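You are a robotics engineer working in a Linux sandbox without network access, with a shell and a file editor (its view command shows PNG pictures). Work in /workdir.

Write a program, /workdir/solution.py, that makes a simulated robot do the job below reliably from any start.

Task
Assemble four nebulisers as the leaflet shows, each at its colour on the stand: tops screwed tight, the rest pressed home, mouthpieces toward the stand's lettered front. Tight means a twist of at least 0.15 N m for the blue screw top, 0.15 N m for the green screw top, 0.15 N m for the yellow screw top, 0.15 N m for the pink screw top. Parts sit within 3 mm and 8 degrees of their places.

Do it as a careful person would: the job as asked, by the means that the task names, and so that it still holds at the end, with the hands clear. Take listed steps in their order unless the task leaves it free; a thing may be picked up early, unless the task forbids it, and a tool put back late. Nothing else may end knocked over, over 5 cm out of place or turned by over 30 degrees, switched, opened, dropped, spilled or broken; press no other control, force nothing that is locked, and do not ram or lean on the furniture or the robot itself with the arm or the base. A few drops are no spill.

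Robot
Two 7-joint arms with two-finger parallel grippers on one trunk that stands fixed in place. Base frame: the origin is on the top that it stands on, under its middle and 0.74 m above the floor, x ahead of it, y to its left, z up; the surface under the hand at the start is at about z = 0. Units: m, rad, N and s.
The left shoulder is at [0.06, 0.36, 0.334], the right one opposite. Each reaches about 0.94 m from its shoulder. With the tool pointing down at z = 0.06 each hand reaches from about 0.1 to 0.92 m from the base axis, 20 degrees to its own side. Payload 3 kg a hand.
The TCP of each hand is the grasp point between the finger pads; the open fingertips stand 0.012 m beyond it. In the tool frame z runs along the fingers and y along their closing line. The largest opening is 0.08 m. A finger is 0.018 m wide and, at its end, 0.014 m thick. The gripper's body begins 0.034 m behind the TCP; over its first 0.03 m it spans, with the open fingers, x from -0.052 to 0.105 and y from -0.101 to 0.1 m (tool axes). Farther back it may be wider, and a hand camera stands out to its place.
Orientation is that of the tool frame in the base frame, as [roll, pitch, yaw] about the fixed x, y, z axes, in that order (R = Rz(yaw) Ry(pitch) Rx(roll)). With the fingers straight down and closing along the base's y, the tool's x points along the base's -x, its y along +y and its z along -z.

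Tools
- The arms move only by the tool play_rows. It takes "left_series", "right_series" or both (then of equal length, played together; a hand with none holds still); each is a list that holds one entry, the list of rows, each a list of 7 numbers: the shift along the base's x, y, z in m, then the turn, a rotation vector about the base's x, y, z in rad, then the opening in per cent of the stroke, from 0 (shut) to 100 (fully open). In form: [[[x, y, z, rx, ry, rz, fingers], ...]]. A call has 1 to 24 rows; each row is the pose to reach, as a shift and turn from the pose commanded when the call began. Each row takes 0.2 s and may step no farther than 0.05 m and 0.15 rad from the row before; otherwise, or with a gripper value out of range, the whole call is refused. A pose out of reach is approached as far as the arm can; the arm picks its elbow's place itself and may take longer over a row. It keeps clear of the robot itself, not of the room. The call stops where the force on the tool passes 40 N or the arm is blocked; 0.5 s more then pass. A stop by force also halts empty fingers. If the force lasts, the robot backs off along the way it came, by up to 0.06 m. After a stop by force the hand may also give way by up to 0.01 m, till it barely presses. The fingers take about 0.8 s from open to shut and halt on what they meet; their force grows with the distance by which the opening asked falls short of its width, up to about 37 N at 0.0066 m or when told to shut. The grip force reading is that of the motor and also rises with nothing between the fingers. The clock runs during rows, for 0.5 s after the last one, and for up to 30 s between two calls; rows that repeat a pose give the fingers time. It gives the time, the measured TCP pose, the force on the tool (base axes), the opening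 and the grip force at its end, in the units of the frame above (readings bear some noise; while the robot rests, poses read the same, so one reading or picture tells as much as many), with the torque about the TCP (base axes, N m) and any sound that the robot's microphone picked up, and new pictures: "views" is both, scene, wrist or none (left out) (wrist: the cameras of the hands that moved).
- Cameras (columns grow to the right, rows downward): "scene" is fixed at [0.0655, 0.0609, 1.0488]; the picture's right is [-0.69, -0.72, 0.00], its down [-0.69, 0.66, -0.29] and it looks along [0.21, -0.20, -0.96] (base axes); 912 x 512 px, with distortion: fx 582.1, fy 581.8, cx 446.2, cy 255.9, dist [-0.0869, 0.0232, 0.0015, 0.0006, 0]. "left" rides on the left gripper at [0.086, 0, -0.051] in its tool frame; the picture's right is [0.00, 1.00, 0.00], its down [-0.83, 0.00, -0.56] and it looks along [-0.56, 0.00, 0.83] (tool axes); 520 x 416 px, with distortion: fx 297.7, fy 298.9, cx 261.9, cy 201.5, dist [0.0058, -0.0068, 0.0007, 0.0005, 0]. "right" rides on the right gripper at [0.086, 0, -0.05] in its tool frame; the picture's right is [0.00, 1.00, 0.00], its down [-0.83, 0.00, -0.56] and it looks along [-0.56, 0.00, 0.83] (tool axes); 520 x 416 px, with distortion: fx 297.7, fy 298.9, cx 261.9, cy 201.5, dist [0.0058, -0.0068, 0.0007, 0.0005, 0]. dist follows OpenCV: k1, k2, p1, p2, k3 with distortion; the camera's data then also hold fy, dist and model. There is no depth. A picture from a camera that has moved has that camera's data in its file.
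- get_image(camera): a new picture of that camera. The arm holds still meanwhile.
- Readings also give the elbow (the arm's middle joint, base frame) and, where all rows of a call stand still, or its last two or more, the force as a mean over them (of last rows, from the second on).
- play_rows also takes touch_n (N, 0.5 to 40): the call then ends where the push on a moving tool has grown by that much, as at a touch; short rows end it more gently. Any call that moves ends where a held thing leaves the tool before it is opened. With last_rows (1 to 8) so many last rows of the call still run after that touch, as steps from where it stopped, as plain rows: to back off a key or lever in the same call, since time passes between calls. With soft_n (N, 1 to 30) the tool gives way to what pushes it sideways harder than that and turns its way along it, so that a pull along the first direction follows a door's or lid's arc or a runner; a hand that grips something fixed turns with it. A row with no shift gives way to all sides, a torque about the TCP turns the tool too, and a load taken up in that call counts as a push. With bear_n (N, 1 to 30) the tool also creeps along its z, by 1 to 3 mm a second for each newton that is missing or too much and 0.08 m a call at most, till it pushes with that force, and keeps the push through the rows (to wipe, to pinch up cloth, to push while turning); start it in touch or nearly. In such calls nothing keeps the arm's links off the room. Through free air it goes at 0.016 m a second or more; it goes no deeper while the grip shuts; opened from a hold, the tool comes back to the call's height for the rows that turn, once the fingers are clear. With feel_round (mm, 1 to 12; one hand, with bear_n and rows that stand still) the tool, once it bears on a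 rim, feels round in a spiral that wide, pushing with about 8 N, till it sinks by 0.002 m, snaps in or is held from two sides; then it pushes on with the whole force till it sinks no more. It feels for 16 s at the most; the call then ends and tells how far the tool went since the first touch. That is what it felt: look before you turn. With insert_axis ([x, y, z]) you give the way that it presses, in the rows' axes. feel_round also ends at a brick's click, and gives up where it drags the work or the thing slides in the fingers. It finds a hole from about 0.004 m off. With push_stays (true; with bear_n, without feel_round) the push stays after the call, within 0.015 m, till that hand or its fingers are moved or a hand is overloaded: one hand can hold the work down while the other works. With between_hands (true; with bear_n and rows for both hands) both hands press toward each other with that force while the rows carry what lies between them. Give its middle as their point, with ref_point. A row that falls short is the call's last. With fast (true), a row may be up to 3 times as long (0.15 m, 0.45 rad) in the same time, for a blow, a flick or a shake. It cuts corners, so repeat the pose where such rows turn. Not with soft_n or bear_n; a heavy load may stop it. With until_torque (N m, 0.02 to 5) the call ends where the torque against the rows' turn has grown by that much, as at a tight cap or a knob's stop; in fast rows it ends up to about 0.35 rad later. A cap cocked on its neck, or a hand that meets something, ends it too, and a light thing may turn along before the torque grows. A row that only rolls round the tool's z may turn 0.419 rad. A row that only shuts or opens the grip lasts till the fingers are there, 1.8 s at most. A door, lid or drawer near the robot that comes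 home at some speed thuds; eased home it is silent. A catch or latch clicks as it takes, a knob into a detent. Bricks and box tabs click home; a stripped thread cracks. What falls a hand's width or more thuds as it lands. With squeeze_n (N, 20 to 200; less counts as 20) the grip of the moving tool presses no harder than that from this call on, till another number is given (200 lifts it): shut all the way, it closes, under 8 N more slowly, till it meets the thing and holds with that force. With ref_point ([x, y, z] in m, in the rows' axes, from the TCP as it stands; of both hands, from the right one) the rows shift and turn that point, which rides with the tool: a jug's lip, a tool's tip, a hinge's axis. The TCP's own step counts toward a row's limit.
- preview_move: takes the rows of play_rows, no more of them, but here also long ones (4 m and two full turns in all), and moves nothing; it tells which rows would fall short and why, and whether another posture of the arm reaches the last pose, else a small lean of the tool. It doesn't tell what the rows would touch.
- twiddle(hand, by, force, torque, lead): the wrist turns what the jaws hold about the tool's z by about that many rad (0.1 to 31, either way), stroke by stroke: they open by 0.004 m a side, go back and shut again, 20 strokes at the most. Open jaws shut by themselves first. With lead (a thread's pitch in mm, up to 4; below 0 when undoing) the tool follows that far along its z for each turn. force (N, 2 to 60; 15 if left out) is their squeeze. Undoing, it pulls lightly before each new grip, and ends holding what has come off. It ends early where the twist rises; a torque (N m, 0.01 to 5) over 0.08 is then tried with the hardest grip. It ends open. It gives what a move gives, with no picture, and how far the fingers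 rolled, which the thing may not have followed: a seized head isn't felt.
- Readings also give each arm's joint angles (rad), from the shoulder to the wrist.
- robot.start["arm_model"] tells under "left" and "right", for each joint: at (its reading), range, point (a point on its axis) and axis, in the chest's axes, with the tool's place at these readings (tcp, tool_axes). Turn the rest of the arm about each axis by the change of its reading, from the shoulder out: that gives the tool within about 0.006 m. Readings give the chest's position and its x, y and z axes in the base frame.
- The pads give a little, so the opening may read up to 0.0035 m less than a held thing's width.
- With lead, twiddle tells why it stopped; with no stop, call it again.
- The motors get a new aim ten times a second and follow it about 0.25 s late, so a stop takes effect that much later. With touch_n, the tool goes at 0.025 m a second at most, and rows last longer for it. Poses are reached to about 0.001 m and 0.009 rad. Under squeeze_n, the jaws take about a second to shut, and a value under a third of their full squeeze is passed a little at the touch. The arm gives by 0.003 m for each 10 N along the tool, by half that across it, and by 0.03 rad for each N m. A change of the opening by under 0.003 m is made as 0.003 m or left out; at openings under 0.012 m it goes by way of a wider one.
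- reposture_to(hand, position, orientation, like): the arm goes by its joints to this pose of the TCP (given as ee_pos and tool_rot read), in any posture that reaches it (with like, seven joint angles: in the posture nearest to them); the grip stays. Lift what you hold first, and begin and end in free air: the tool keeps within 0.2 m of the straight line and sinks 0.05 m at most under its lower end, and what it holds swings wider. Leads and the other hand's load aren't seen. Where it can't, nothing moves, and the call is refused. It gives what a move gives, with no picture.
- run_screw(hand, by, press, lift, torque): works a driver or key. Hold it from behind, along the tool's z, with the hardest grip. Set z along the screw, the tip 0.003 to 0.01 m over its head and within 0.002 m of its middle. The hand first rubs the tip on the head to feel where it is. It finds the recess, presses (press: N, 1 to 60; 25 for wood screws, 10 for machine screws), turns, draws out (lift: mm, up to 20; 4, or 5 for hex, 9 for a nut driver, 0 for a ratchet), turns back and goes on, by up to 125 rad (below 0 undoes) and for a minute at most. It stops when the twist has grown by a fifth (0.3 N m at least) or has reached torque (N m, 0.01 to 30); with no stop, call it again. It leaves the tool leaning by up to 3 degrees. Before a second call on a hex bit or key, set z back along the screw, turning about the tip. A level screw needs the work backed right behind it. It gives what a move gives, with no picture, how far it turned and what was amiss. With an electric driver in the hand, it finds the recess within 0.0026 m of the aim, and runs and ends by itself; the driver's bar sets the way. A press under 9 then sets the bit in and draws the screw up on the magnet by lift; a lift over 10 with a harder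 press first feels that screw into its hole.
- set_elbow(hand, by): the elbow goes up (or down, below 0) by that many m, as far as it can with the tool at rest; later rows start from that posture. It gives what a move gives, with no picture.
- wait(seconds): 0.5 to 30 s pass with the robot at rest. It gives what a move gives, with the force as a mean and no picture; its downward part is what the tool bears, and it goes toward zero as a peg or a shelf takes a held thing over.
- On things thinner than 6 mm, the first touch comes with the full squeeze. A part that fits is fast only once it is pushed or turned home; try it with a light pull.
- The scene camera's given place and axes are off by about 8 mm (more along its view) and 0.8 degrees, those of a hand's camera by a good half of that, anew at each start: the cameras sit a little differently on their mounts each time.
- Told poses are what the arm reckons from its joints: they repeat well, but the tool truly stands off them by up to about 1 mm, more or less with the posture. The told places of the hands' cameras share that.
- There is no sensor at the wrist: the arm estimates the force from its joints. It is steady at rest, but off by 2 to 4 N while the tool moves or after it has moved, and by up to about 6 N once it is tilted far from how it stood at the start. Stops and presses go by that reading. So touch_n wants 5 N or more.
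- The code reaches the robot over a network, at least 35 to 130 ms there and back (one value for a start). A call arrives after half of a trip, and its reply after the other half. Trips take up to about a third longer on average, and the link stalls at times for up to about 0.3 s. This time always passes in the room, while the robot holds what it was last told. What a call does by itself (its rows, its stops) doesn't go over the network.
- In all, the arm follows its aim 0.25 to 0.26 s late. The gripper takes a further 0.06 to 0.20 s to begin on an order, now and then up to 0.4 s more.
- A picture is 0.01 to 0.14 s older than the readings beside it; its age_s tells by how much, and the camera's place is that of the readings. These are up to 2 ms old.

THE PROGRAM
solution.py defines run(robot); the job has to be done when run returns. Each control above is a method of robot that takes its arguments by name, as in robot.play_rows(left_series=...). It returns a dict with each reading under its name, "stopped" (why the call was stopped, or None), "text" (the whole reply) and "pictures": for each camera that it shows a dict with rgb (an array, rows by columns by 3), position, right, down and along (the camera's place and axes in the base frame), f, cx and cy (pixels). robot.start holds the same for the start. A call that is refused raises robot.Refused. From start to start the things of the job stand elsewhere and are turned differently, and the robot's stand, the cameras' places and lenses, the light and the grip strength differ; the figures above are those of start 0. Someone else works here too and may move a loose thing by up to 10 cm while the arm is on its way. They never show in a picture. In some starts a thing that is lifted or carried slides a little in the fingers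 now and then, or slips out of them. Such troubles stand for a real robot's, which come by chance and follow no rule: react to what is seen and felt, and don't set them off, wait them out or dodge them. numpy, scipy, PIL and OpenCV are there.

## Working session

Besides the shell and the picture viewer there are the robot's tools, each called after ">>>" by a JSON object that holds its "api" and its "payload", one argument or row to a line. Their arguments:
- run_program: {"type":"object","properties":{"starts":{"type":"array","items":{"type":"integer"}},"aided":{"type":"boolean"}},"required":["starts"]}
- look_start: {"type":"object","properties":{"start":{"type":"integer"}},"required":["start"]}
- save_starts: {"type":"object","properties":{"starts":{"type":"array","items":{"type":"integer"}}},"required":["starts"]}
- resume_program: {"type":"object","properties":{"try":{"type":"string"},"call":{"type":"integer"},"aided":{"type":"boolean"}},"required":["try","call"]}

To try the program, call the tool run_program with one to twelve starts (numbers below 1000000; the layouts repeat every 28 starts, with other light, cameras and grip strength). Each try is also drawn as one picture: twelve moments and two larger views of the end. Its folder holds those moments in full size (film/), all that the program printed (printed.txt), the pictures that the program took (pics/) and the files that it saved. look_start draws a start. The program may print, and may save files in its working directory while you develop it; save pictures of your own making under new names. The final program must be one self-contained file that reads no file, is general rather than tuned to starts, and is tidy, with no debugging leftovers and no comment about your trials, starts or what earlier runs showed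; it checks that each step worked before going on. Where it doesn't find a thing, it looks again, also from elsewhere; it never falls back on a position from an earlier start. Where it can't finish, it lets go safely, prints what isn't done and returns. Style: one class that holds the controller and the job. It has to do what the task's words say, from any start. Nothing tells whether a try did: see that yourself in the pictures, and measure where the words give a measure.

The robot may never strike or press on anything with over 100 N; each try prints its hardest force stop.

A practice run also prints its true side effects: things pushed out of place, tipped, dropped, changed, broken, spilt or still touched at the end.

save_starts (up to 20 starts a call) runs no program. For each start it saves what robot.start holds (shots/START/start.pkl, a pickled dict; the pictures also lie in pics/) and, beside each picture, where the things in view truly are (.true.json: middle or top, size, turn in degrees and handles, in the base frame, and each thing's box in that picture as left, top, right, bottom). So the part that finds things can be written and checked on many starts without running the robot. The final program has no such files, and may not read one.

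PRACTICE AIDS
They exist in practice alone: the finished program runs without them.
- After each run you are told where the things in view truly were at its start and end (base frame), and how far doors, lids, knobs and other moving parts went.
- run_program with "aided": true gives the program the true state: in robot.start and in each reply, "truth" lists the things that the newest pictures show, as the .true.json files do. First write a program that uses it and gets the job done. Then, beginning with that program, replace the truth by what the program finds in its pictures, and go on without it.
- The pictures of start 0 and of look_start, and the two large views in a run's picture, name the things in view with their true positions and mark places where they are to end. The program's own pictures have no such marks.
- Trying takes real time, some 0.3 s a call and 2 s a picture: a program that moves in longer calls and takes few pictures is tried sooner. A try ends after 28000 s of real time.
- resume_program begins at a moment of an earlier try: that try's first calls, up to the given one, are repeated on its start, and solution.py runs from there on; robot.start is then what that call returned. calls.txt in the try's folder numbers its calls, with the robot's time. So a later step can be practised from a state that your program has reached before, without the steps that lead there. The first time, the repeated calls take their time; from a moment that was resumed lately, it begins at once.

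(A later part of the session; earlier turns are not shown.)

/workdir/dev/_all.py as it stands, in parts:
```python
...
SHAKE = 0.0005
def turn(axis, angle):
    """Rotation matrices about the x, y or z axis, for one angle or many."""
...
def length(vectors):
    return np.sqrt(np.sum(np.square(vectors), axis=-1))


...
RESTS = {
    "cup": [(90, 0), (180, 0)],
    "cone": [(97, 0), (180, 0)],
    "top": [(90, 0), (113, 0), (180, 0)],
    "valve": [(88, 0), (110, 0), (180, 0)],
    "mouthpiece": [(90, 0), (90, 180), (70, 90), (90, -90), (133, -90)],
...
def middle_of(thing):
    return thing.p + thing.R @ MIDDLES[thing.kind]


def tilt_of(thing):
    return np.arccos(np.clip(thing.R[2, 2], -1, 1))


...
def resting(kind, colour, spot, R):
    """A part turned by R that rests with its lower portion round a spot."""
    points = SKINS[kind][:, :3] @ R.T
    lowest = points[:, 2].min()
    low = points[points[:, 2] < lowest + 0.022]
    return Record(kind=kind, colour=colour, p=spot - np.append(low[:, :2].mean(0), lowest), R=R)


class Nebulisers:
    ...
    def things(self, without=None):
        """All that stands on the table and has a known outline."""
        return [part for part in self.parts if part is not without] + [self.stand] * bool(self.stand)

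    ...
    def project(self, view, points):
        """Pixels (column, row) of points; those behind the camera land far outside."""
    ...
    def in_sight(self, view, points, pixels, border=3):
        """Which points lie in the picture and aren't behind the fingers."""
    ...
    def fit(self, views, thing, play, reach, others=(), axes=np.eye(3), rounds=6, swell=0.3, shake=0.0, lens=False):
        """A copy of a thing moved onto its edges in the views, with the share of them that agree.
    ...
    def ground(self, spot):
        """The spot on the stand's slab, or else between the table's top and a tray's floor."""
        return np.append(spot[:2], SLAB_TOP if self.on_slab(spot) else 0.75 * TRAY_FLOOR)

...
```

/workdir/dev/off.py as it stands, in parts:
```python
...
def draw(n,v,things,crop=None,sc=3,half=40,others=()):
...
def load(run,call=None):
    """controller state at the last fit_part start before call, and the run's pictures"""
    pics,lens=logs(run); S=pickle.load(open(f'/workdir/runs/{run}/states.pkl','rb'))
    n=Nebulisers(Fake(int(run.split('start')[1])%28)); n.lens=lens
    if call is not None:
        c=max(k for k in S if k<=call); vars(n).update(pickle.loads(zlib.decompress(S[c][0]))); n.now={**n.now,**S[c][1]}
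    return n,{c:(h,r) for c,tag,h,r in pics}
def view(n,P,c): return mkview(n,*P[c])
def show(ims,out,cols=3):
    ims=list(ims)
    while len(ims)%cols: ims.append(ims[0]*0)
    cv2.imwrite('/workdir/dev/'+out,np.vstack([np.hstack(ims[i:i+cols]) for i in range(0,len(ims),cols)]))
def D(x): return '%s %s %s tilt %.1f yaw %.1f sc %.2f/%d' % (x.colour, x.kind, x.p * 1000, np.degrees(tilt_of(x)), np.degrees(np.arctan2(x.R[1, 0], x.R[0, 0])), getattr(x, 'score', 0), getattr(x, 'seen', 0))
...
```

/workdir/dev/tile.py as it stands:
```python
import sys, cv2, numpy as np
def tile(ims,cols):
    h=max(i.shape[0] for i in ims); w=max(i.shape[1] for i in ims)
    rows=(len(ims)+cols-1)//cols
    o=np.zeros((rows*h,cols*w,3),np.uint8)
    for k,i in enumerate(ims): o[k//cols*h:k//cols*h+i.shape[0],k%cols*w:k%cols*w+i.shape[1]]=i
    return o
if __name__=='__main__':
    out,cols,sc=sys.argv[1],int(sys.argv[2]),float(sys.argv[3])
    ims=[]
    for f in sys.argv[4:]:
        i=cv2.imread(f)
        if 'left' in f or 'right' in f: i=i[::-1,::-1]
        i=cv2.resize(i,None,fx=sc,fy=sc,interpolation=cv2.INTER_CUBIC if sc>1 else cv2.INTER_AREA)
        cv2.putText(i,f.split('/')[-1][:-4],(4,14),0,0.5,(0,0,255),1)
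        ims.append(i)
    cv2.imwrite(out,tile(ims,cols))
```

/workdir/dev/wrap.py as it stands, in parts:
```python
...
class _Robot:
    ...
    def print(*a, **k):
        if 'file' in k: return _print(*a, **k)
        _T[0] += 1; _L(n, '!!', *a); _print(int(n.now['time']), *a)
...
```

View /workdir/runs/033_start49/film.png

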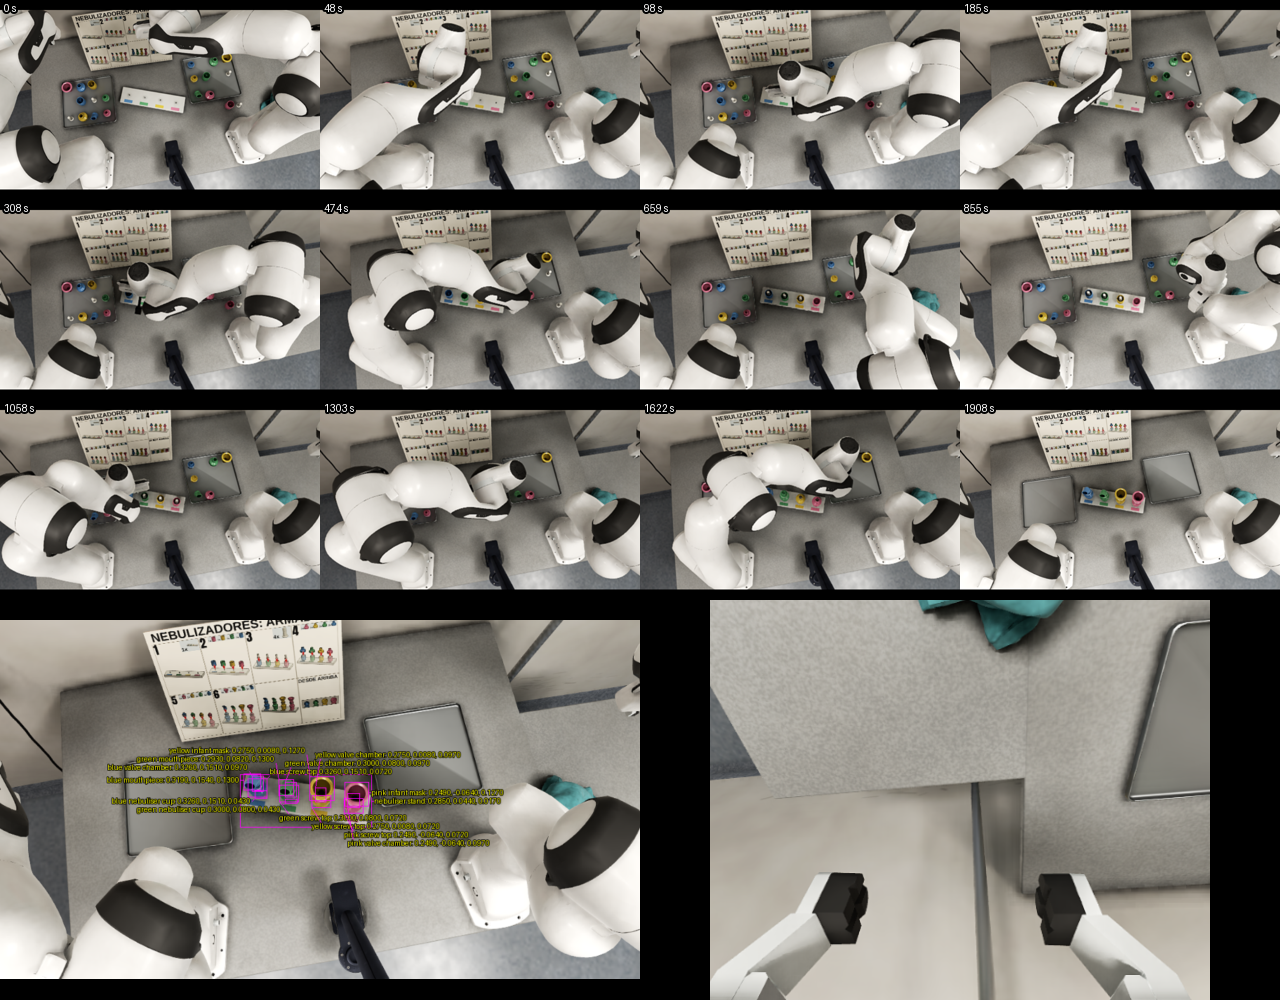

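```bash
cd /workdir && awk '$1>=690 && $1<=880' runs/033_start49/trace.txt | grep -v "twiddle\|sight_stand\|in_hand" | cut -c1-250 | head -60; grep -h "grip False" runs/033_start49/trace.txt | awk '{printf "%s ",$1}'
```

```text
 694  930.6    > play_rows r ['touch_n'] [378.2 -64.1  35.5] F [1.5, 1.0, -1.2] w 0.0123 q7 0.10 {'stopped': 'stopped in row 19 (right hand): touch', 'stopped in row 19 (right hand)': 'touch'}
 698  935.2   refit off 1.1 white cone [378.2 -60.6   2.1] tilt 0.0 yaw -90.1 sc 0.89/70 truth-est [-0.2  0.6 -2.1] z [0.0, 0.038] yaw -29.0 tilt 0
 698  935.2   set_down None 
 698  935.2 == cone pink
 698  935.2   way way left lean 0.00 cost 0.7+0.7 take [378.2 -60.6  40.1] put [250.3 -62.5  78.8] 
 710  953.2   refit off 2.8 white cone [378.1 -60.3  -0.6] tilt 0.0 yaw -90.1 sc 0.86/87 truth-est [-0.1  0.3  0.6] z [0.0, 0.038] yaw -29.0 tilt 0
 712  954.4   refit off 0.5 white cone [378.1 -60.4  -1.1] tilt 0.0 yaw -90.1 sc 0.81/127 truth-est [-0.1  0.4  1.1] z [0.0, 0.038] yaw -29.0 tilt 0
 716  959.9   grip True white cone [-1.  0. 38.] tilt 179.9 yaw 179.7 sc 0.81/204 w 0.0123
 727  972.9    > play_rows l ['touch_n'] [250.6 -63.4  77. ] F [-0.3, 2.0, 2.4] w 0.0123 q7 -0.56 {'stopped': 'stopped in row 17 (left hand): touch', 'stopped in row 17 (left hand)': 'touch'}
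 727  972.9   insert True proud 0.3
 730  977.8 == cone pink
 731  977.8   judge white cone [250.  -63.7  38.4] tilt 0.5 yaw -109.7 sc 0.67/99 off [ 0.  -0.6 -0.3] truth-est [0.1 0.9 1.6] z [0.04, 0.078] yaw -49.0 tilt 0
 731  977.8 == top blue
 731  977.8   way way left lean 0.00 cost 1.3+0.5 take [413.  386.3  37. ] put [326.  148.7  88.7] 
 739  987.6   refit off 0.8 blue top [412.7 385.6   3.2] tilt 0.0 yaw 0.0 sc 0.87/137 truth-est [-0.7 -0.6  0.6] z [0.004, 0.044] yaw -92.0 tilt 0
 741  988.8   refit off 0.6 blue top [412.8 385.7   2.6] tilt 0.0 yaw -0.0 sc 0.86/158 truth-est [-0.8 -0.7  1.1] z [0.004, 0.044] yaw -92.0 tilt 0
 745  994.6   grip True blue top [-0.1 -0.  33.8] tilt 180.0 yaw -135.0 sc 0.90/209 w 0.0217
 756 1008.1    > play_rows l ['touch_n'] [326.7 150.3  94.7] F [1.4, 1.8, 2.0] w 0.0217 q7 1.10 {'stopped': 'stopped in row 13 (left hand): touch', 'stopped in row 13 (left hand)': 'touch'}
 757 1011.2    > play_rows l ['bear_n', 'feel_round'] [327.2 151.   88.5] F [1.2, 0.3, -0.5] w 0.0213 q7 1.10 {'stopped': 'stopped in row 6 (left hand): it sank and bears again, or is held from two sides', 'the left tool went since the first touch': 
 758 1012.4    > play_rows l ['touch_n'] [327.2 151.   88.5] F [0.7, 1.2, 0.7] w 0.0213 q7 1.09 {'stopped': 'stopped in row 3 (left hand): touch', 'stopped in row 3 (left hand)': 'touch'}
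 758 1012.4   insert True proud 3.2
 761 1017.5 == top blue
 769 1025.7   refit off 0.7 blue top [326.8 151.6  54.6] tilt 0.2 yaw -19.9 sc 0.83/91 truth-est [ 0.2 -0.5  1.2] z [0.056, 0.096] yaw -113.0 tilt 0
 790 1108.0   tighten True 
 791 1108.0   judge blue top [326.4 151.7  50.8] tilt 0.4 yaw -109.7 sc 0.96/119 off [-0.1  0.6  0. ] truth-est [-0.5 -0.8  0.9] z [0.052, 0.092] yaw -138.0 tilt 0
 791 1108.0 == top green
 791 1108.0   way way right lean 0.00 cost 1.5+0.7 take [ 429.9 -293.8   37. ] put [301.2  80.5  88.8] 
 803 1126.8   refit off 0.1 green top [ 429.8 -293.8    3. ] tilt 0.0 yaw 0.0 sc 0.72/122 truth-est [ 0.2 -1.2  0.8] z [0.004, 0.044] yaw -90.0 tilt 0
 805 1128.0   refit off 0.6 green top [ 429.7 -294.     3.6] tilt 0.0 yaw 0.0 sc 0.81/116 truth-est [ 0.3 -1.   0.2] z [0.004, 0.044] yaw -90.0 tilt 0
 811 1135.5   grip True green top [-0.1 -0.  33.8] tilt 179.9 yaw -75.1 sc 0.87/295 w 0.0220
 822 1151.1    > play_rows r ['touch_n'] [300.7  79.6  90.1] F [-0.9, 1.4, 0.5] w 0.0217 q7 0.62 {'stopped': 'stopped in row 17 (right hand): touch', 'stopped in row 17 (right hand)': 'touch'}
 822 1151.1   insert True proud 3.6
 825 1155.4 == top green
 832 1162.1   refit off 1.2 green top [300.5  80.   55.1] tilt 0.9 yaw -79.5 sc 0.94/121 truth-est [ 0.2 -0.2  0.6] z [0.056, 0.096] yaw -166.0 tilt 0
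 854 1252.8   tighten True 
 855 1252.8   judge green top [300.1  79.6  51.8] tilt 0.9 yaw -109.4 sc 0.94/116 off [-0.2 -0.1 -0.1] truth-est [-0.3  0.2 -0. ] z [0.052, 0.092] yaw 149.0 tilt 0
 855 1252.8 == top yellow
 855 1252.8   way way left lean 0.35 cost 7.4+1.1 take [263.2 391.5  37. ] put [275.4   8.9  89.9] cpu 5
 866 1273.2   refit off 1.1 yellow top [262.8 390.5   2.6] tilt 0.0 yaw -0.0 sc 0.84/124 truth-est [ 0.2 -0.5  1.1] z [0.004, 0.044] yaw -92.0 tilt 0
 868 1274.4   refit off 0.5 yellow top [263.  390.4   2.1] tilt 0.0 yaw -0.0 sc 0.86/142 truth-est [ 0.  -0.4  1.6] z [0.004, 0.044] yaw -92.0 tilt 0
 871 1279.0    > play_rows l [] [263.6 390.5  38.4] F [-1.8, -0.6, 6.0] w 0.0213 q7 -0.87 {'stopped': 'stopped in row 1 (left hand): the force on the tool passed its limit at 40 N (the readings', 'stopped in row 1 (left hand)': 'the force on the tool
 871 1279.0   grip True yellow top [-11.8   0.   34.3] tilt 160.0 yaw 180.0 sc 0.89/256 w 0.0213
443 467 478 497 512 525 537 567 579 592 604 617 629 641 653 669 
```

```bash
cd /workdir && awk '$1>=428 && $1<=694' runs/033_start49/trace.txt | grep -v "twiddle\|sight_stand\|in_hand\|==" | cut -c1-330 | head -64; grep -A8 "^ *871 " runs/033_start49/trace.txt | cut -c1-400 | head -14; grep "^ *87[01]" runs/033_start49/calls.txt | cut -c1-600
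```

```text
 439  642.9   refit off 3.1 white cone [ 188.  -367.7    0.4] tilt 0.0 yaw 0.0 sc 0.80/106 truth-est [ 1.   0.7 -0.4] z [0.0, 0.038] yaw 60.0 tilt 0
 443  646.1   grip False  w 0.0252
 443  646.1   way way right lean -0.35 cost 11.6+3.5 take [ 188.  -367.7   38.4] put [250.3 -62.5  78.8] 
 448       REFUSED reposture_to right [0.188, -0.368, 0.108] [-0.5, 0.17, 0.79, 2.85, 2.75, -0.55, 0.15] from [-0.74, -0.88, 1.01, 2.93, 0.88, 1.0, -0.81] it found no way there; nothing moved
 449       REFUSED reposture_to right [0.188, -0.368, 0.108] [-0.5, 0.17, 0.79, 2.85, 2.75, -0.55, 0.15] from [-0.6, -0.34, 0.87, 2.89, 1.82, 0.21, -0.34] it found no way there; nothing moved
 450       REFUSED reposture_to right [0.188, -0.368, 0.108] [-0.5, 0.17, 0.79, 2.85, 2.75, -0.55, 0.15] from [-0.58, -0.09, 0.88, 2.88, 2.25, -0.16, -0.04] it found no way there; nothing moved
 463  673.8   refit off 1.3 white cone [ 187.1 -367.3   -0.6] tilt 0.0 yaw 0.0 sc 0.79/101 truth-est [1.9 0.3 0.6] z [0.0, 0.038] yaw 60.0 tilt 0
 467  676.8   grip False  w 0.0252
 467  676.8   way way right lean -0.35 cost 12.0+3.6 take [ 187.1 -367.3   37.4] put [250.3 -62.5  78.8] 
 474  685.4   refit off 1.3 white cone [ 187.4 -366.1   -0.3] tilt 0.0 yaw 0.0 sc 0.70/103 truth-est [ 1.6 -0.9  0.3] z [0.0, 0.038] yaw 60.0 tilt 0
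 478  688.4   grip False  w 0.0252
 478  688.4   way way right lean -0.35 cost 14.3+3.5 take [ 187.4 -366.1   37.7] put [250.3 -62.5  78.8] 
 479       REFUSED reposture_to right [0.199, -0.383, 0.108] [-0.59, 0.19, 0.81, 2.83, 2.69, -0.56, 0.13] from [-1.3, 0.4, 1.2, 2.84, 2.7, -0.52, 0.88] it found no way there; nothing moved
 480       REFUSED reposture_to right [0.199, -0.383, 0.108] [-0.59, 0.19, 0.81, 2.83, 2.69, -0.56, 0.13] from [-0.94, 0.29, 1.0, 2.84, 2.7, -0.54, 0.49] it found no way there; nothing moved
 481       REFUSED reposture_to right [0.187, -0.366, 0.108] [-0.59, 0.2, 0.9, 2.86, 2.71, -0.55, 0.21] from [-0.69, 0.21, 0.92, 2.84, 2.64, -0.58, 0.19] it found no way there; nothing moved
 486       REFUSED reposture_to right [0.187, -0.366, 0.108] [-0.59, 0.2, 0.9, 2.86, 2.71, -0.55, 0.21] from [-0.57, -0.33, 0.84, 2.89, 1.81, 0.2, -0.34] it found no way there; nothing moved
 487       REFUSED reposture_to right [0.187, -0.366, 0.108] [-0.59, 0.2, 0.9, 2.86, 2.71, -0.55, 0.21] from [-0.61, -0.06, 0.9, 2.87, 2.26, -0.18, -0.07] it found no way there; nothing moved
 493  706.6   refit off 1.8 white cone [ 186.8 -367.5   -1.3] tilt 0.0 yaw -0.0 sc 0.76/99 truth-est [2.2 0.5 1.3] z [0.0, 0.038] yaw 60.0 tilt 0
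 497  709.8   grip False  w 0.0252
 497  709.8   way way right lean -0.35 cost 15.1+3.6 take [ 186.8 -367.5   36.7] put [250.3 -62.5  78.8] 
 498       REFUSED reposture_to right [0.197, -0.38, 0.108] [-0.68, 0.22, 0.92, 2.84, 2.64, -0.57, 0.2] from [-0.5, 0.24, 0.82, 2.86, 2.65, -0.52, 0.3] it found no way there; nothing moved
 508  721.6   refit off 1.8 white cone [ 187.3 -365.9   -0.5] tilt 0.0 yaw -0.0 sc 0.67/104 truth-est [ 1.7 -1.1  0.5] z [0.0, 0.038] yaw 60.0 tilt 0
 512  724.7   grip False  w 0.0252
 512  724.7   way way right lean -0.35 cost 17.3+3.5 take [ 187.3 -365.9   37.5] put [250.3 -62.5  78.8] 
 513       REFUSED reposture_to right [0.197, -0.38, 0.108] [-0.68, 0.22, 0.92, 2.84, 2.64, -0.57, 0.2] from [-1.32, 0.39, 1.21, 2.84, 2.7, -0.52, 0.88] it found no way there; nothing moved
 514       REFUSED reposture_to right [0.197, -0.38, 0.108] [-0.68, 0.22, 0.92, 2.84, 2.64, -0.57, 0.2] from [-1.01, 0.31, 1.08, 2.85, 2.66, -0.55, 0.56] it found no way there; nothing moved
 515       REFUSED reposture_to right [0.187, -0.366, 0.107] [-0.59, 0.2, 0.89, 2.86, 2.71, -0.55, 0.21] from [-0.68, 0.21, 0.92, 2.84, 2.65, -0.56, 0.19] it found no way there; nothing moved
 521  735.1   refit off 1.4 white cone [ 187.5 -367.3   -0.5] tilt 0.0 yaw -0.0 sc 0.76/100 truth-est [1.5 0.3 0.5] z [0.0, 0.038] yaw 60.0 tilt 0
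 525  738.3   grip False  w 0.0252
 525  738.3   way way right lean -0.35 cost 17.9+3.6 take [ 187.5 -367.3   37.5] put [250.3 -62.5  78.8] 
 526       REFUSED reposture_to right [0.192, -0.373, 0.102] [-0.56, 0.21, 0.83, 2.85, 2.67, -0.54, 0.22] from [-0.46, 0.24, 0.78, 2.85, 2.66, -0.52, 0.28] it found no way there; nothing moved
 533  748.3   refit off 1.3 white cone [ 187.4 -366.1   -0.4] tilt 0.0 yaw -0.0 sc 0.72/102 truth-est [ 1.6 -0.9  0.4] z [0.0, 0.038] yaw 60.0 tilt 0
 537  751.3   grip False  w 0.0252
 537  751.3   way way right lean -0.35 cost 20.3+3.5 take [ 187.4 -366.1   37.6] put [250.3 -62.5  78.8] 
 538       REFUSED reposture_to right [0.197, -0.38, 0.108] [-0.68, 0.22, 0.92, 2.84, 2.64, -0.57, 0.2] from [-1.29, 0.39, 1.18, 2.84, 2.71, -0.52, 0.86] it found no way there; nothing moved
 539       REFUSED reposture_to right [0.197, -0.38, 0.108] [-0.68, 0.22, 0.92, 2.84, 2.64, -0.57, 0.2] from [-0.96, 0.3, 1.03, 2.84, 2.69, -0.54, 0.51] it found no way there; nothing moved
 540       REFUSED reposture_to right [0.187, -0.366, 0.108] [-0.59, 0.2, 0.89, 2.86, 2.71, -0.55, 0.21] from [-0.67, 0.21, 0.91, 2.84, 2.65, -0.57, 0.2] it found no way there; nothing moved
 544       REFUSED reposture_to right [0.192, -0.373, 0.102] [-0.79, 0.29, 1.09, 2.87, 2.54, -0.58, 0.38] from [-0.67, 0.21, 0.92, 2.85, 2.66, -0.57, 0.21] it found no way there; nothing moved
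 548       REFUSED reposture_to right [0.187, -0.367, 0.095] [-1.29, 0.39, 1.18, 2.84, 2.71, -0.52, 0.86] from [-0.67, 0.21, 0.92, 2.85, 2.66, -0.57, 0.21] it found no way there; nothing moved
 550       REFUSED reposture_to right [0.192, -0.373, 0.102] [-0.79, 0.29, 1.09, 2.87, 2.54, -0.58, 0.38] from [-1.28, 0.38, 1.18, 2.84, 2.72, -0.52, 0.85] it found no way there; nothing moved
 551       REFUSED reposture_to right [0.187, -0.366, 0.108] [-0.59, 0.2, 0.89, 2.86, 2.71, -0.55, 0.21] from [-0.76, 0.28, 1.05, 2.86, 2.56, -0.58, 0.35] it found no way there; nothing moved
 556       REFUSED reposture_to right [0.187, -0.366, 0.108] [-0.59, 0.2, 0.89, 2.86, 2.71, -0.55, 0.21] from [-0.95, 0.29, 1.02, 2.84, 2.7, -0.54, 0.53] it found no way there; nothing moved
 563  778.7   refit off 1.6 white cone [ 187.9 -367.3    0.4] tilt 0.0 yaw -0.0 sc 0.80/102 truth-est [ 1.1  0.3 -0.4] z [0.0, 0.038] yaw 60.0 tilt 0
 567  781.9   grip False  w 0.0252
 567  781.9   way way right lean -0.35 cost 20.8+3.6 take [ 187.9 -367.3   38.4] put [250.3 -62.5  78.8] 
 575  791.5   refit off 1.5 white cone [ 187.4 -366.2   -0.5] tilt 0.0 yaw -0.0 sc 0.68/102 truth-est [ 1.6 -0.8  0.5] z [0.0, 0.038] yaw 60.0 tilt 0
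 579  794.6   grip False  w 0.0252
 579  794.6   way way right lean -0.35 cost 23.3+3.5 take [ 187.4 -366.2   37.5] put [250.3 -62.5  78.8] 
 581       REFUSED reposture_to right [0.187, -0.366, 0.107] [-0.59, 0.2, 0.89, 2.86, 2.71, -0.55, 0.21] from [-0.94, 0.29, 1.02, 2.84, 2.7, -0.54, 0.52] it found no way there; nothing moved
 588  805.8   refit off 1.4 white cone [ 187.8 -367.4    0.1] tilt 0.0 yaw -0.0 sc 0.71/96 truth-est [ 1.2  0.4 -0.1] z [0.0, 0.038] yaw 60.0 tilt 0
 592  808.9   grip False  w 0.0252
 592  808.9   way way right lean -0.35 cost 23.8+3.6 take [ 187.8 -367.4   38.1] put [250.3 -62.5  78.8] 
 600  818.5   refit off 1.9 white cone [ 187.1 -365.8   -0.8] tilt 0.0 yaw -0.0 sc 0.69/103 truth-est [ 1.9 -1.2  0.8] z [0.0, 0.038] yaw 60.0 tilt 0
 604  821.6   grip False  w 0.0252
 604  821.6   way way right lean -0.35 cost 26.4+3.5 take [ 187.1 -365.8   37.2] put [250.3 -62.5  78.8] 
 606       REFUSED reposture_to right [0.187, -0.366, 0.107] [-0.58, 0.2, 0.89, 2.86, 2.71, -0.55, 0.21] from [-0.94, 0.29, 1.01, 2.84, 2.71, -0.54, 0.51] it found no way there; nothing moved
 613  832.6   refit off 1.6 white cone [ 187.  -367.4   -0.6] tilt 0.0 yaw -0.0 sc 0.77/101 truth-est [2.  0.4 0.6] z [0.0, 0.038] yaw 60.0 tilt 0
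 617  835.8   grip False  w 0.0252
 617  835.8   way way right lean -0.35 cost 27.1+3.6 take [ 187.  -367.4   37.4] put [250.3 -62.5  78.8] 
 625  845.9   refit off 1.5 white cone [ 187.2 -365.9   -0.7] tilt 0.0 yaw -0.0 sc 0.72/102 truth-est [ 1.8 -1.1  0.7] z [0.0, 0.038] yaw 60.0 tilt 0
 629  849.0   grip False  w 0.0252
 629  849.0   way way right lean -0.35 cost 29.3+3.5 take [ 187.2 -365.9   37.3] put [250.3 -62.5  78.8] 
 630       REFUSED reposture_to right [0.186, -0.374, 0.098] [-0.92, 0.29, 1.0, 2.84, 2.71, -0.54, 0.52] from [-1.31, 0.4, 1.21, 2.84, 2.68, -0.52, 0.9] it found no way there; nothing moved
 631       REFUSED reposture_to right [0.187, -0.366, 0.107] [-0.58, 0.2, 0.89, 2.86, 2.71, -0.55, 0.21] from [-1.05, 0.35, 1.15, 2.85, 2.59, -0.57, 0.66] it found no way there; nothing moved
 871 1279.0    > play_rows l [] [263.6 390.5  38.4] F [-1.8, -0.6, 6.0] w 0.0213 q7 -0.87 {'stopped': 'stopped in row 1 (left hand): the force on the tool passed its limit at 40 N (the readings', 'stopped in row 1 (left hand)': 'the force on the tool passed its limit at 40 N (the readings are from after the stop); the'}
 871 1279.0   grip True yellow top [-11.8   0.   34.3] tilt 160.0 yaw 180.0 sc 0.89/256 w 0.0213
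 876 1286.4   in_hand px 13.6 sc 0.81/93 mid [-4.9  0.  15.3] -> [-5.  -0.1 18.6] tilt 0.1 -> 0.8 truth (array([-5.3, -0.3, 18. ]), 0)
 879 1290.3   in_hand px 1.2 sc 0.86/87 mid [-5.  -0.1 18.6] -> [-5.  -0.3 18.6] tilt 0.2 -> 0.4 truth (array([-4.9,  0.2, 17.8]), 1)
 879 1290.3   sight_stand True None stand [287.7  43.6  21.8] tilt 0.0 yaw -109.5 sc 0.86/388
 881 1291.5   in_hand px 1.9 sc 0.84/83 mid [-5.  -0.1 18.6] -> [-5.  -0.2 19. ] tilt 0.3 -> 0.2 truth (array([-5.8,  0.3, 18.3]), 1)
 881 1291.5   sight_stand True None stand [287.7  43.6  21.3] tilt 0.0 yaw -109.5 sc 0.89/369
 881 1291.5   sight_stand True None stand [287.7  43.6  21.5] tilt 0.0 yaw -109.5 sc 0.86/760
 885 1298.4    > play_rows l ['touch_n'] [274.7   6.8  94.8] F [1.3, 0.1, 1.1] w 0.0213 q7 -0.20 {'stopped': 'stopped in row 16 (left hand): touch', 'stopped in row 16 (left hand)': 'touch'}
 885 1298.4   insert True proud 3.9
870 1278.1 s play_rows
871 1279.0 s play_rows
```

```bash
cd /workdir && grep -n "no route\|other posture\|grip False" runs/033_start38/trace.txt | cut -c1-200 | head -30; echo; awk '$1>=90 && $1<=200' runs/033_start38/trace.txt | cut -c1-230 | head -30
```

```text
121: 411  615.8   grip False  w 0.0253
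149: 478       other posture [1.37, 0.0, -2.32, 2.15, 0.0, 1.0, -1.42] [-0.87, 0.0, -0.08, 2.15, -0.0, 1.0, -1.41]
150: 479       other posture [1.37, 0.0, -2.32, 2.15, 0.0, 1.0, -1.42] [-0.87, 0.0, -0.08, 2.15, -0.0, 1.0, -1.41]
151: 480       other posture [1.37, 0.0, -2.32, 2.15, 0.0, 1.0, -1.42] [-0.87, 0.0, -0.08, 2.15, -0.0, 1.0, -1.41]
152: 481       other posture [1.37, 0.0, -2.32, 2.15, 0.0, 1.0, -1.42] [-0.87, 0.0, -0.08, 2.15, -0.0, 1.0, -1.41]
153: 482       other posture [1.37, 0.0, -2.32, 2.15, 0.0, 1.0, -1.42] [-0.87, 0.0, -0.08, 2.15, -0.0, 1.0, -1.41]
154: 483       other posture [1.37, 0.0, -2.32, 2.15, 0.0, 1.0, -1.42] [-0.87, 0.0, -0.08, 2.15, -0.0, 1.0, -1.41]
155: 483  747.1   grip False  w 0.0246
158: 485       other posture [1.33, 0.0, -2.28, 2.15, 0.0, 1.0, -1.0] [-0.86, 0.0, -0.09, 2.15, 0.0, 1.0, -1.0]
159: 486       other posture [1.33, 0.0, -2.28, 2.15, 0.0, 1.0, -1.0] [-0.86, 0.0, -0.09, 2.15, 0.0, 1.0, -1.0]
160: 487       other posture [1.33, 0.0, -2.28, 2.15, 0.0, 1.0, -1.0] [-0.86, 0.0, -0.09, 2.15, 0.0, 1.0, -1.0]
161: 488       other posture [1.33, 0.0, -2.28, 2.15, 0.0, 1.0, -1.0] [-0.86, 0.0, -0.09, 2.15, 0.0, 1.0, -1.0]
162: 489       other posture [1.33, 0.0, -2.28, 2.15, 0.0, 1.0, -1.0] [-0.86, 0.0, -0.09, 2.15, 0.0, 1.0, -1.0]
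163: 490       other posture [1.33, 0.0, -2.28, 2.15, 0.0, 1.0, -1.0] [-0.86, 0.0, -0.09, 2.15, 0.0, 1.0, -1.0]
164: 490  777.7   grip False  w 0.0246
167: 491  780.2    no route left [-0.86, 0.0, -0.09, 2.15, 0.0, 1.0, -1.0] [1.33, 1.03, -1.58, 2.89, 1.41, 1.05, -0.21]
168: 491  780.2   grip False  w 0.0246
171: 492  782.1    no route left [-0.86, 0.0, -0.09, 2.15, 0.0, 1.0, -1.0] [1.37, 0.64, -1.68, 2.92, 1.18, 0.69, -2.2]
172: 492  782.1   grip False  w 0.0246
175: 493  784.1    no route left [-0.86, 0.0, -0.09, 2.15, 0.0, 1.0, -1.0] [1.37, 0.63, -1.68, 2.92, 1.18, 0.69, -2.98]
176: 493  784.1   grip False  w 0.0246
179: 494  786.1    no route left [-0.86, 0.0, -0.09, 2.15, 0.0, 1.0, -1.0] [1.38, 0.61, -1.69, 2.92, 1.16, 0.67, 0.69]
180: 494  786.1   grip False  w 0.0246
183: 495  788.1    no route left [-0.86, 0.0, -0.09, 2.15, 0.0, 1.0, -1.0] [1.38, 0.61, -1.69, 2.92, 1.17, 0.67, 1.47]
184: 495  788.1   grip False  w 0.0246

  90  147.1   doubts [[267, -154, 23]] ['green mouthpiece [ 291.6 -161.7   15.8] tilt 87.1 yaw 60.9 sc 0.67/447']
  90  147.1 stock cpu 43 None stand [284.2  52.1  21.4] tilt 0.0 yaw -89.1 sc 0.89/694 bay 0.483 0.048 missing [] gcup:0.98 pmas:0.97 ycup:0.96 ptop:0.95 ymas:0.95 bcup:0.92 pcup:0.89 ytop:0.89 gtop:0.89 btop:0.85 gval:0.82 bmou:0
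  90  147.1 == stand_up
  90  147.1   way way left lean -0.50 cost 4.2+6.3 take [ 278.3 -154.8   27.9] put [167.4 -44.4  19. ] cpu 4
 102  191.0   refit off 1.4 green mouthpiece [ 291.2 -164.1   17.1] tilt 91.6 yaw 61.6 sc 0.61/111 truth-est [-1.6 -2.  -5.6] z [0.004, 0.031] yaw -75.0 tilt 89
 104  192.2   refit off 0.3 green mouthpiece [ 291.2 -163.9   17.3] tilt 91.4 yaw 62.4 sc 0.43/137 truth-est [-1.5 -1.9 -5.8] z [0.004, 0.031] yaw -75.0 tilt 89
 108  198.4   grip True green mouthpiece [-8.3  0.  17.5] tilt 117.4 yaw 106.9 sc 0.67/447 w 0.0243
 113  206.8   in_hand px 6.3 sc 0.38/131 mid [11.7 -4.1  0.2] -> [11.7 -4.5 -0.8] tilt 12.5 -> 12.6 truth (array([16.1, -7.9,  5. ]), 10)
 115  212.7    > play_rows l ['touch_n'] [397.2 123.1  18.3] F [-0.2, 0.1, 3.2] w 0.0243 q7 -0.35 {'stopped': 'stopped in row 20 (left hand): touch', 'stopped in row 20 (left hand)': 'touch'}
 119  217.1    refit FAILED green mouthpiece [400.8 128.9   2.6] tilt 0.0 yaw -66.4 sc 0.35/138 truth [('green mouthpiece', [0.395, 0.135, 0.026], 0)]
 119  217.1 !! blue cup: a part is not where it was
 156  257.2 stock cpu 17 None stand [284.2  51.   21.8] tilt 0.0 yaw -89.3 sc 0.76/675 bay 0.483 0.048 missing [] gcup:0.98 ycup:0.97 pmas:0.96 ymas:0.95 pcup:0.94 bcup:0.91 ptop:0.90 gtop:0.88 ytop:0.87 btop:0.86 gmou:0.85 bmou:0
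 156  257.2 == cup blue
 156  257.2   way way left lean 0.00 cost 2.6+1.1 take [341.  390.2  33. ] put [282.9 163.5  52.8] 
 166  287.2   refit off 2.1 blue cup [339.8 391.7   3.8] tilt 0.0 yaw -0.0 sc 0.96/120 truth-est [-0.8 -0.7  1.1] z [0.004, 0.045] yaw -88.0 tilt 0
 168  288.4   refit off 0.4 blue cup [339.9 391.5   3.4] tilt 0.0 yaw -0.0 sc 0.96/120 truth-est [-0.9 -0.5  1.4] z [0.004, 0.045] yaw -88.0 tilt 0
 174  296.7   grip True blue cup [ 0.4  0.2 29.9] tilt 179.6 yaw -135.2 sc 0.91/224 w 0.0349
 179  302.7   in_hand px 4.8 sc 0.95/114 mid [0.3 0.1 9.7] -> [ 0.8 -0.  10. ] tilt 0.0 -> 1.0 truth (array([1.3, 0.5, 9.1]), 0)
 179  302.7   sight_stand True None stand [283.1  53.9  20.8] tilt 0.0 yaw -89.4 sc 0.98/240
 181  303.8   in_hand px 3.6 sc 0.95/110 mid [0.3 0.1 9.7] -> [ 0.8 -0.2  9.8] tilt 0.0 -> 0.8 truth (array([ 1.5, -0.2,  8.8]), 0)
 181  303.8   sight_stand True None stand [283.1  53.9  20.8] tilt 0.0 yaw -89.3 sc 0.98/234
 181  303.8   sight_stand True None stand [283.2  53.9  20.7] tilt 0.0 yaw -89.3 sc 0.99/475
 184  308.6    > play_rows l ['touch_n'] [283.  166.3  52.8] F [1.2, 2.0, 2.1] w 0.0349 q7 -0.27 {'stopped': 'stopped in row 10 (left hand): touch', 'stopped in row 10 (left hand)': 'touch'}
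 184  308.6   insert True proud 2.2
 185  311.7    > play_rows l ['bear_n', 'soft_n'] [282.7 166.7  51.5] F [-0.1, 2.8, 26.6] w 0.0349 q7 -0.28 {'heard': 'snap'}
 186  312.7   press True proud 0.9
 189  317.0 == cup blue
 190  317.0   sight_stand True None stand [282.9  53.9  21. ] tilt 0.0 yaw -89.3 sc 0.98/231
 190  317.0   judge blue cup [281.2 166.4  22.4] tilt 0.6 yaw -89.3 sc 0.96/120 off [-0.3  0.   1.4] truth-est [ 0.6 -0.4  0.5] z [0.022, 0.063] yaw -133.0 tilt 0
 190  317.0 == cup green
```

```bash
cd /workdir && awk '$1>=90 && $1<=290' runs/033_start36/trace.txt | grep -v "sight_stand" | cut -c1-230 | head -56
```

```text
 100  177.8   refit off 2.2 green mouthpiece [ 272.3 -148.1   17.2] tilt 92.6 yaw -128.4 sc 0.57/153 truth-est [ 0.5  1.  -3.7] z [0.004, 0.031] yaw 90.0 tilt 89
 102  179.0   refit off 0.1 green mouthpiece [ 272.4 -147.8   16.9] tilt 91.2 yaw -130.9 sc 0.48/169 truth-est [ 0.5  0.8 -3.7] z [0.004, 0.031] yaw 90.0 tilt 89
 108  187.3   grip True green mouthpiece [15.3  0.1  8.6] tilt 88.8 yaw -91.4 sc 0.72/470 w 0.0244
 112  193.5   in_hand px 1.7 sc 0.72/101 mid [-10.6   6.    4.8] -> [-10.8   5.7   4.6] tilt 89.2 -> 89.0 truth (array([-9.7,  7.3,  8.5]), 88)
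 114  199.2    > play_rows l ['touch_n'] [170.4 -79.8  21.6] F [0.0, -0.4, 1.8] w 0.0244 q7 -1.59 {'stopped': 'stopped in row 19 (left hand): touch', 'stopped in row 19 (left hand)': 'touch'}
 118  203.6   refit off 4.4 green mouthpiece [184.7 -79.8  13.8] tilt 93.1 yaw 96.2 sc 0.56/169 truth-est [ 1.1 -1.3 -3.3] z [0.0, 0.027] yaw -49.0 tilt 89
 118  203.6   set_down None 
 118  203.6 == stand_up
 118  203.6   way way right lean -0.50 cost 3.7+12.1 take [169.7 -80.1  24.3] put [ 373.5 -452.9   19.3] cpu 6
 133  230.8   refit off 2.5 green mouthpiece [185.9 -80.3  14. ] tilt 92.9 yaw 102.5 sc 0.69/146 truth-est [-0.1 -0.4 -1.3] z [0.0, 0.027] yaw -49.0 tilt 89
 135  232.0    refit FAILED green mouthpiece [185.6 -80.4  14.1] tilt 90.8 yaw 99.5 sc 0.00/158 truth []
 135  232.0 !! blue cup: a part is not where it was
 175  282.8   doubts [[189, -34, 17]] ['green mouthpiece [214.7 -27.9  16. ] tilt 88.5 yaw -0.8 sc 0.86/291']
 187  316.6   doubts [[189, -34, 17]] ['green mouthpiece [214.8 -28.2  16. ] tilt 88.4 yaw 50.2 sc 0.88/467']
 187  316.6 stock cpu 38 None stand [273.9  51.   21.8] tilt 0.0 yaw -94.4 sc 0.82/770 bay 0.483 0.048 missing [] ycup:0.98 bcup:0.96 pmas:0.96 gcup:0.93 ymas:0.92 ytop:0.88 ptop:0.87 yval:0.86 btop:0.81 bmou:0.78 gval:0.77 pcup:0
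 187  316.6 == stand_up
 187  316.6   way way left lean -0.50 cost 6.2+11.8 take [203.8 -27.7  27.6] put [168.   50.6  16.4] cpu 6
 199  358.8   refit off 3.8 green mouthpiece [215.2 -28.3  13.4] tilt 90.0 yaw -93.0 sc 0.84/149 truth-est [-0.2  0.7 -0.2] z [0.0, 0.027] yaw -51.0 tilt 89
 201  360.0   refit off 0.5 green mouthpiece [214.8 -28.3  13.3] tilt 89.3 yaw -74.1 sc 0.72/159 truth-est [ 0.2  0.9 -0.4] z [0.0, 0.027] yaw -51.0 tilt 89
 203  363.5   grip True green mouthpiece [-4.6  0.1 14.9] tilt 119.4 yaw -176.1 sc 0.88/467 w 0.0244
 208  371.3   in_hand px 18.1 sc 0.87/154 mid [17.9 -7.5  2.5] -> [19.1 -8.2  3.8] tilt 12.9 -> 15.9 truth (array([18. , -7.5,  3.7]), 17)
 208  371.3 !! blue cup: there is nowhere to put the part
 212  380.1   in_hand px 3.4 sc 0.85/154 mid [19.1 -8.2  3.8] -> [18.7 -8.2  3.3] tilt 89.9 -> 89.9 truth (array([18.2, -7.5,  3.5]), 91)
 214  386.0    > play_rows l ['touch_n'] [363.1 -42.2  24.4] F [-0.1, 0.4, 0.8] w 0.0244 q7 -2.37 {'stopped': 'stopped in row 20 (left hand): touch', 'stopped in row 20 (left hand)': 'touch'}
 218  390.5   refit off 2.2 green mouthpiece [353.5 -41.3  13.9] tilt 90.2 yaw -79.8 sc 0.58/157 truth-est [-1.1 -0.3 -1. ] z [0.0, 0.027] yaw 132.0 tilt 89
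 218  390.5   set_down None 
 218  390.5   put_aside None 
 254  429.1   doubts [[376, -34, 16]] ['green mouthpiece [350.5 -41.   16.2] tilt 87.4 yaw 110.9 sc 0.93/240']
 263  456.6   doubts [[354, -174, 23], [377, -34, 17]] ['yellow valve [ 353.6 -173.9    3. ] tilt 0.0 yaw -0.0 sc 0.64/310', 'green mouthpiece [351.3 -41.   16. ] tilt 88.3 yaw 140.6 sc 0.90/464']
 263  456.6 stock cpu 36 None stand [273.9  50.9  22. ] tilt 0.0 yaw -94.2 sc 0.84/638 bay 0.480 0.054 missing [] ycup:0.97 bcup:0.97 ymas:0.96 gcup:0.92 ptop:0.90 pmas:0.88 pcup:0.87 gtop:0.86 ytop:0.86 btop:0.78 gval:0.77 bmou:0
 263  456.6 == stand_up
 263  456.6   way way right lean -0.50 cost 2.7+7.6 take [366.3 -41.1  27.8] put [166.8  69.3  18.8] cpu 8
 271  490.4   refit off 2.1 green mouthpiece [351.5 -41.4  14. ] tilt 87.9 yaw 129.2 sc 0.75/149 truth-est [ 0.7  0.3 -1.6] z [0.0, 0.027] yaw 132.0 tilt 89
 273  491.6   refit off 0.2 green mouthpiece [351.6 -41.5  14. ] tilt 88.1 yaw 119.3 sc 0.54/159 truth-est [ 0.7  0.1 -1.4] z [0.0, 0.027] yaw 132.0 tilt 89
 279  498.9   grip True green mouthpiece [-7.3 -0.  17.8] tilt 120.5 yaw -173.4 sc 0.90/464 w 0.0241
 283  506.4   in_hand px 3.9 sc 0.90/153 mid [15.1 -7.4  5.1] -> [15.5 -7.7  5.1] tilt 8.5 -> 8.7 truth (array([16.2, -7.7,  5.8]), 10)
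 285  512.0    > play_rows r ['touch_n'] [167.7  69.4  18.7] F [-1.6, 1.6, 3.6] w 0.0241 q7 0.28 {'stopped': 'stopped in row 19 (right hand): touch', 'stopped in row 19 (right hand)': 'touch'}
 289  516.3   refit off 1.1 green mouthpiece [163.3  62.3   2.5] tilt 0.0 yaw 58.2 sc 0.84/147 truth-est [-0.7 -1.4 -2.3] z [0.0, 0.051] yaw 58.0 tilt 0
 289  516.3   set_down None 
 289  516.3 == cup blue
 289  516.3   way way left lean 0.00 cost 2.1+1.3 take [354.6 394.1  33. ] put [282.2 163.1  53. ] 
```

```bash
cd /workdir && cat > /tmp/t12.py <<'E'
exec(open('/workdir/dev/off.py').read())
ims=[]
for s,c in ((38,90),(36,90),(29,100)):
    n,P=load(f'033_start{s}',c+5); 
    S=pickle.load(open(f'/workdir/runs/033_start{s}/states.pkl','rb')); c0=min(S); n,P=load(f'033_start{s}',c0)
    m=[p for p in n.parts if tilt_of(p)>0.3][0]; print(s,c0,D(m),'spout dir',m.R@[0,-1,0])
    cs=[k for k in sorted(P) if k<=c0]; V=[view(n,P,k) for k in cs]
    spot=middle_of(m); V=[v for v in V if n.in_sight(v,spot[None],n.project(v,spot[None]),8)[0]]; V=sorted(V,key=lambda v:length(v.at-spot))[:5]
    ims+=[draw(n,v,[m],spot,3,45) for v in V]
    ax=m.R[:,2]; hd=np.arctan2(ax[1],ax[0])
    for tilt,roll in RESTS['mouthpiece']:
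        best=None
        for dy in (-.3,0,.3):
          g=resting('mouthpiece','green',n.ground(spot),turn('z',hd+dy)@turn('y',np.radians(tilt))@turn('z',np.radians(roll)))
          f=n.fit(V[:3],g,[0.01,0.01,0.001,0,0,0.5],0.008,rounds=4); s0=f.score
          f=n.fit(V,f,[.005,.005,.003,.2,.2,.2],0.006,shake=SHAKE); s1=f.score
          f=n.fit(V,f,[.005,.005,.003,.2,.2,.2],0.003,n.things(m),shake=SHAKE)
          if not best or f.score>best[0].score: best=f,s0,s1
        print('  ',tilt,roll,'%.2f %.2f'%best[1:],D(best[0]),best[0].R@[0,-1,0])
show(ims,'a.png',5)
E
python /tmp/t12.py
```

```text
38 90 green mouthpiece [ 291.59 -161.67   15.78] tilt 87.1 yaw 60.9 sc 0.67/447 spout dir [-0.22 -0.52  0.82]
   90 0 0.44 0.43 green mouthpiece [ 291.62 -161.74   18.01] tilt 89.2 yaw -133.6 sc 0.43/480 [ 0.46  0.89 -0.05]
   90 180 0.90 0.82 green mouthpiece [ 291.59 -161.79   18.23] tilt 89.4 yaw 47.6 sc 0.81/460 [-0.46 -0.89  0.04]
   70 90 0.23 0.42 green mouthpiece [ 291.13 -161.36   17.58] tilt 85.8 yaw -110.6 sc 0.59/460 [-0.4  -0.71 -0.58]
   90 -90 0.16 0.54 green mouthpiece [ 291.62 -161.68   18.05] tilt 89.0 yaw 62.0 sc 0.59/457 [-0.26 -0.53  0.81]
   133 -90 0.09 0.22 green mouthpiece [ 284.2  -161.88   32.38] tilt 133.5 yaw 75.3 sc 0.28/489 [-0.81 -0.08  0.59]
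36 89 green mouthpiece [ 271.53 -146.66   16.  ] tilt 89.1 yaw -133.9 sc 0.72/470 spout dir [0.45 0.5  0.74]
   90 0 0.16 0.51 green mouthpiece [ 271.66 -146.66   16.95] tilt 88.3 yaw 27.5 sc 0.50/442 [-0.67 -0.74 -0.08]
   90 180 0.87 0.82 green mouthpiece [ 271.88 -146.53   17.12] tilt 88.5 yaw 110.6 sc 0.81/479 [ 0.68  0.73 -0.01]
   70 90 0.19 0.39 green mouthpiece [ 271.9  -147.46   15.15] tilt 80.1 yaw 60.2 sc 0.54/473 [ 0.56  0.48 -0.67]
   90 -90 0.21 0.55 green mouthpiece [ 271.79 -146.66   17.43] tilt 89.7 yaw -133.0 sc 0.71/457 [0.44 0.49 0.75]
   133 -90 0.30 0.31 green mouthpiece [ 272.24 -152.93   28.93] tilt 127.4 yaw -103.2 sc 0.34/456 [0.66 0.06 0.75]
29 98 green mouthpiece [ 260.08 -147.4    15.92] tilt 89.4 yaw -179.6 sc 0.61/478 spout dir [0.62 0.02 0.79]
   90 0 0.20 0.46 green mouthpiece [ 259.82 -147.35   17.1 ] tilt 87.8 yaw -139.0 sc 0.46/468 [-1.   -0.03  0.05]
   90 180 0.74 0.78 green mouthpiece [ 260.14 -147.24   17.89] tilt 89.9 yaw 171.6 sc 0.79/498 [1.   0.01 0.01]
   70 90 0.27 0.41 green mouthpiece [ 259.64 -147.37   16.61] tilt 86.3 yaw 5.0 sc 0.58/500 [ 0.6  -0.03 -0.8 ]
   90 -90 0.22 0.58 green mouthpiece [ 260.05 -147.61   17.83] tilt 89.7 yaw -179.0 sc 0.60/477 [0.6  0.02 0.8 ]
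   133 -90 0.15 0.25 green mouthpiece [ 258.44 -151.36   29.69] tilt 131.7 yaw -164.4 sc 0.27/496 [ 0.29 -0.62  0.73]
```

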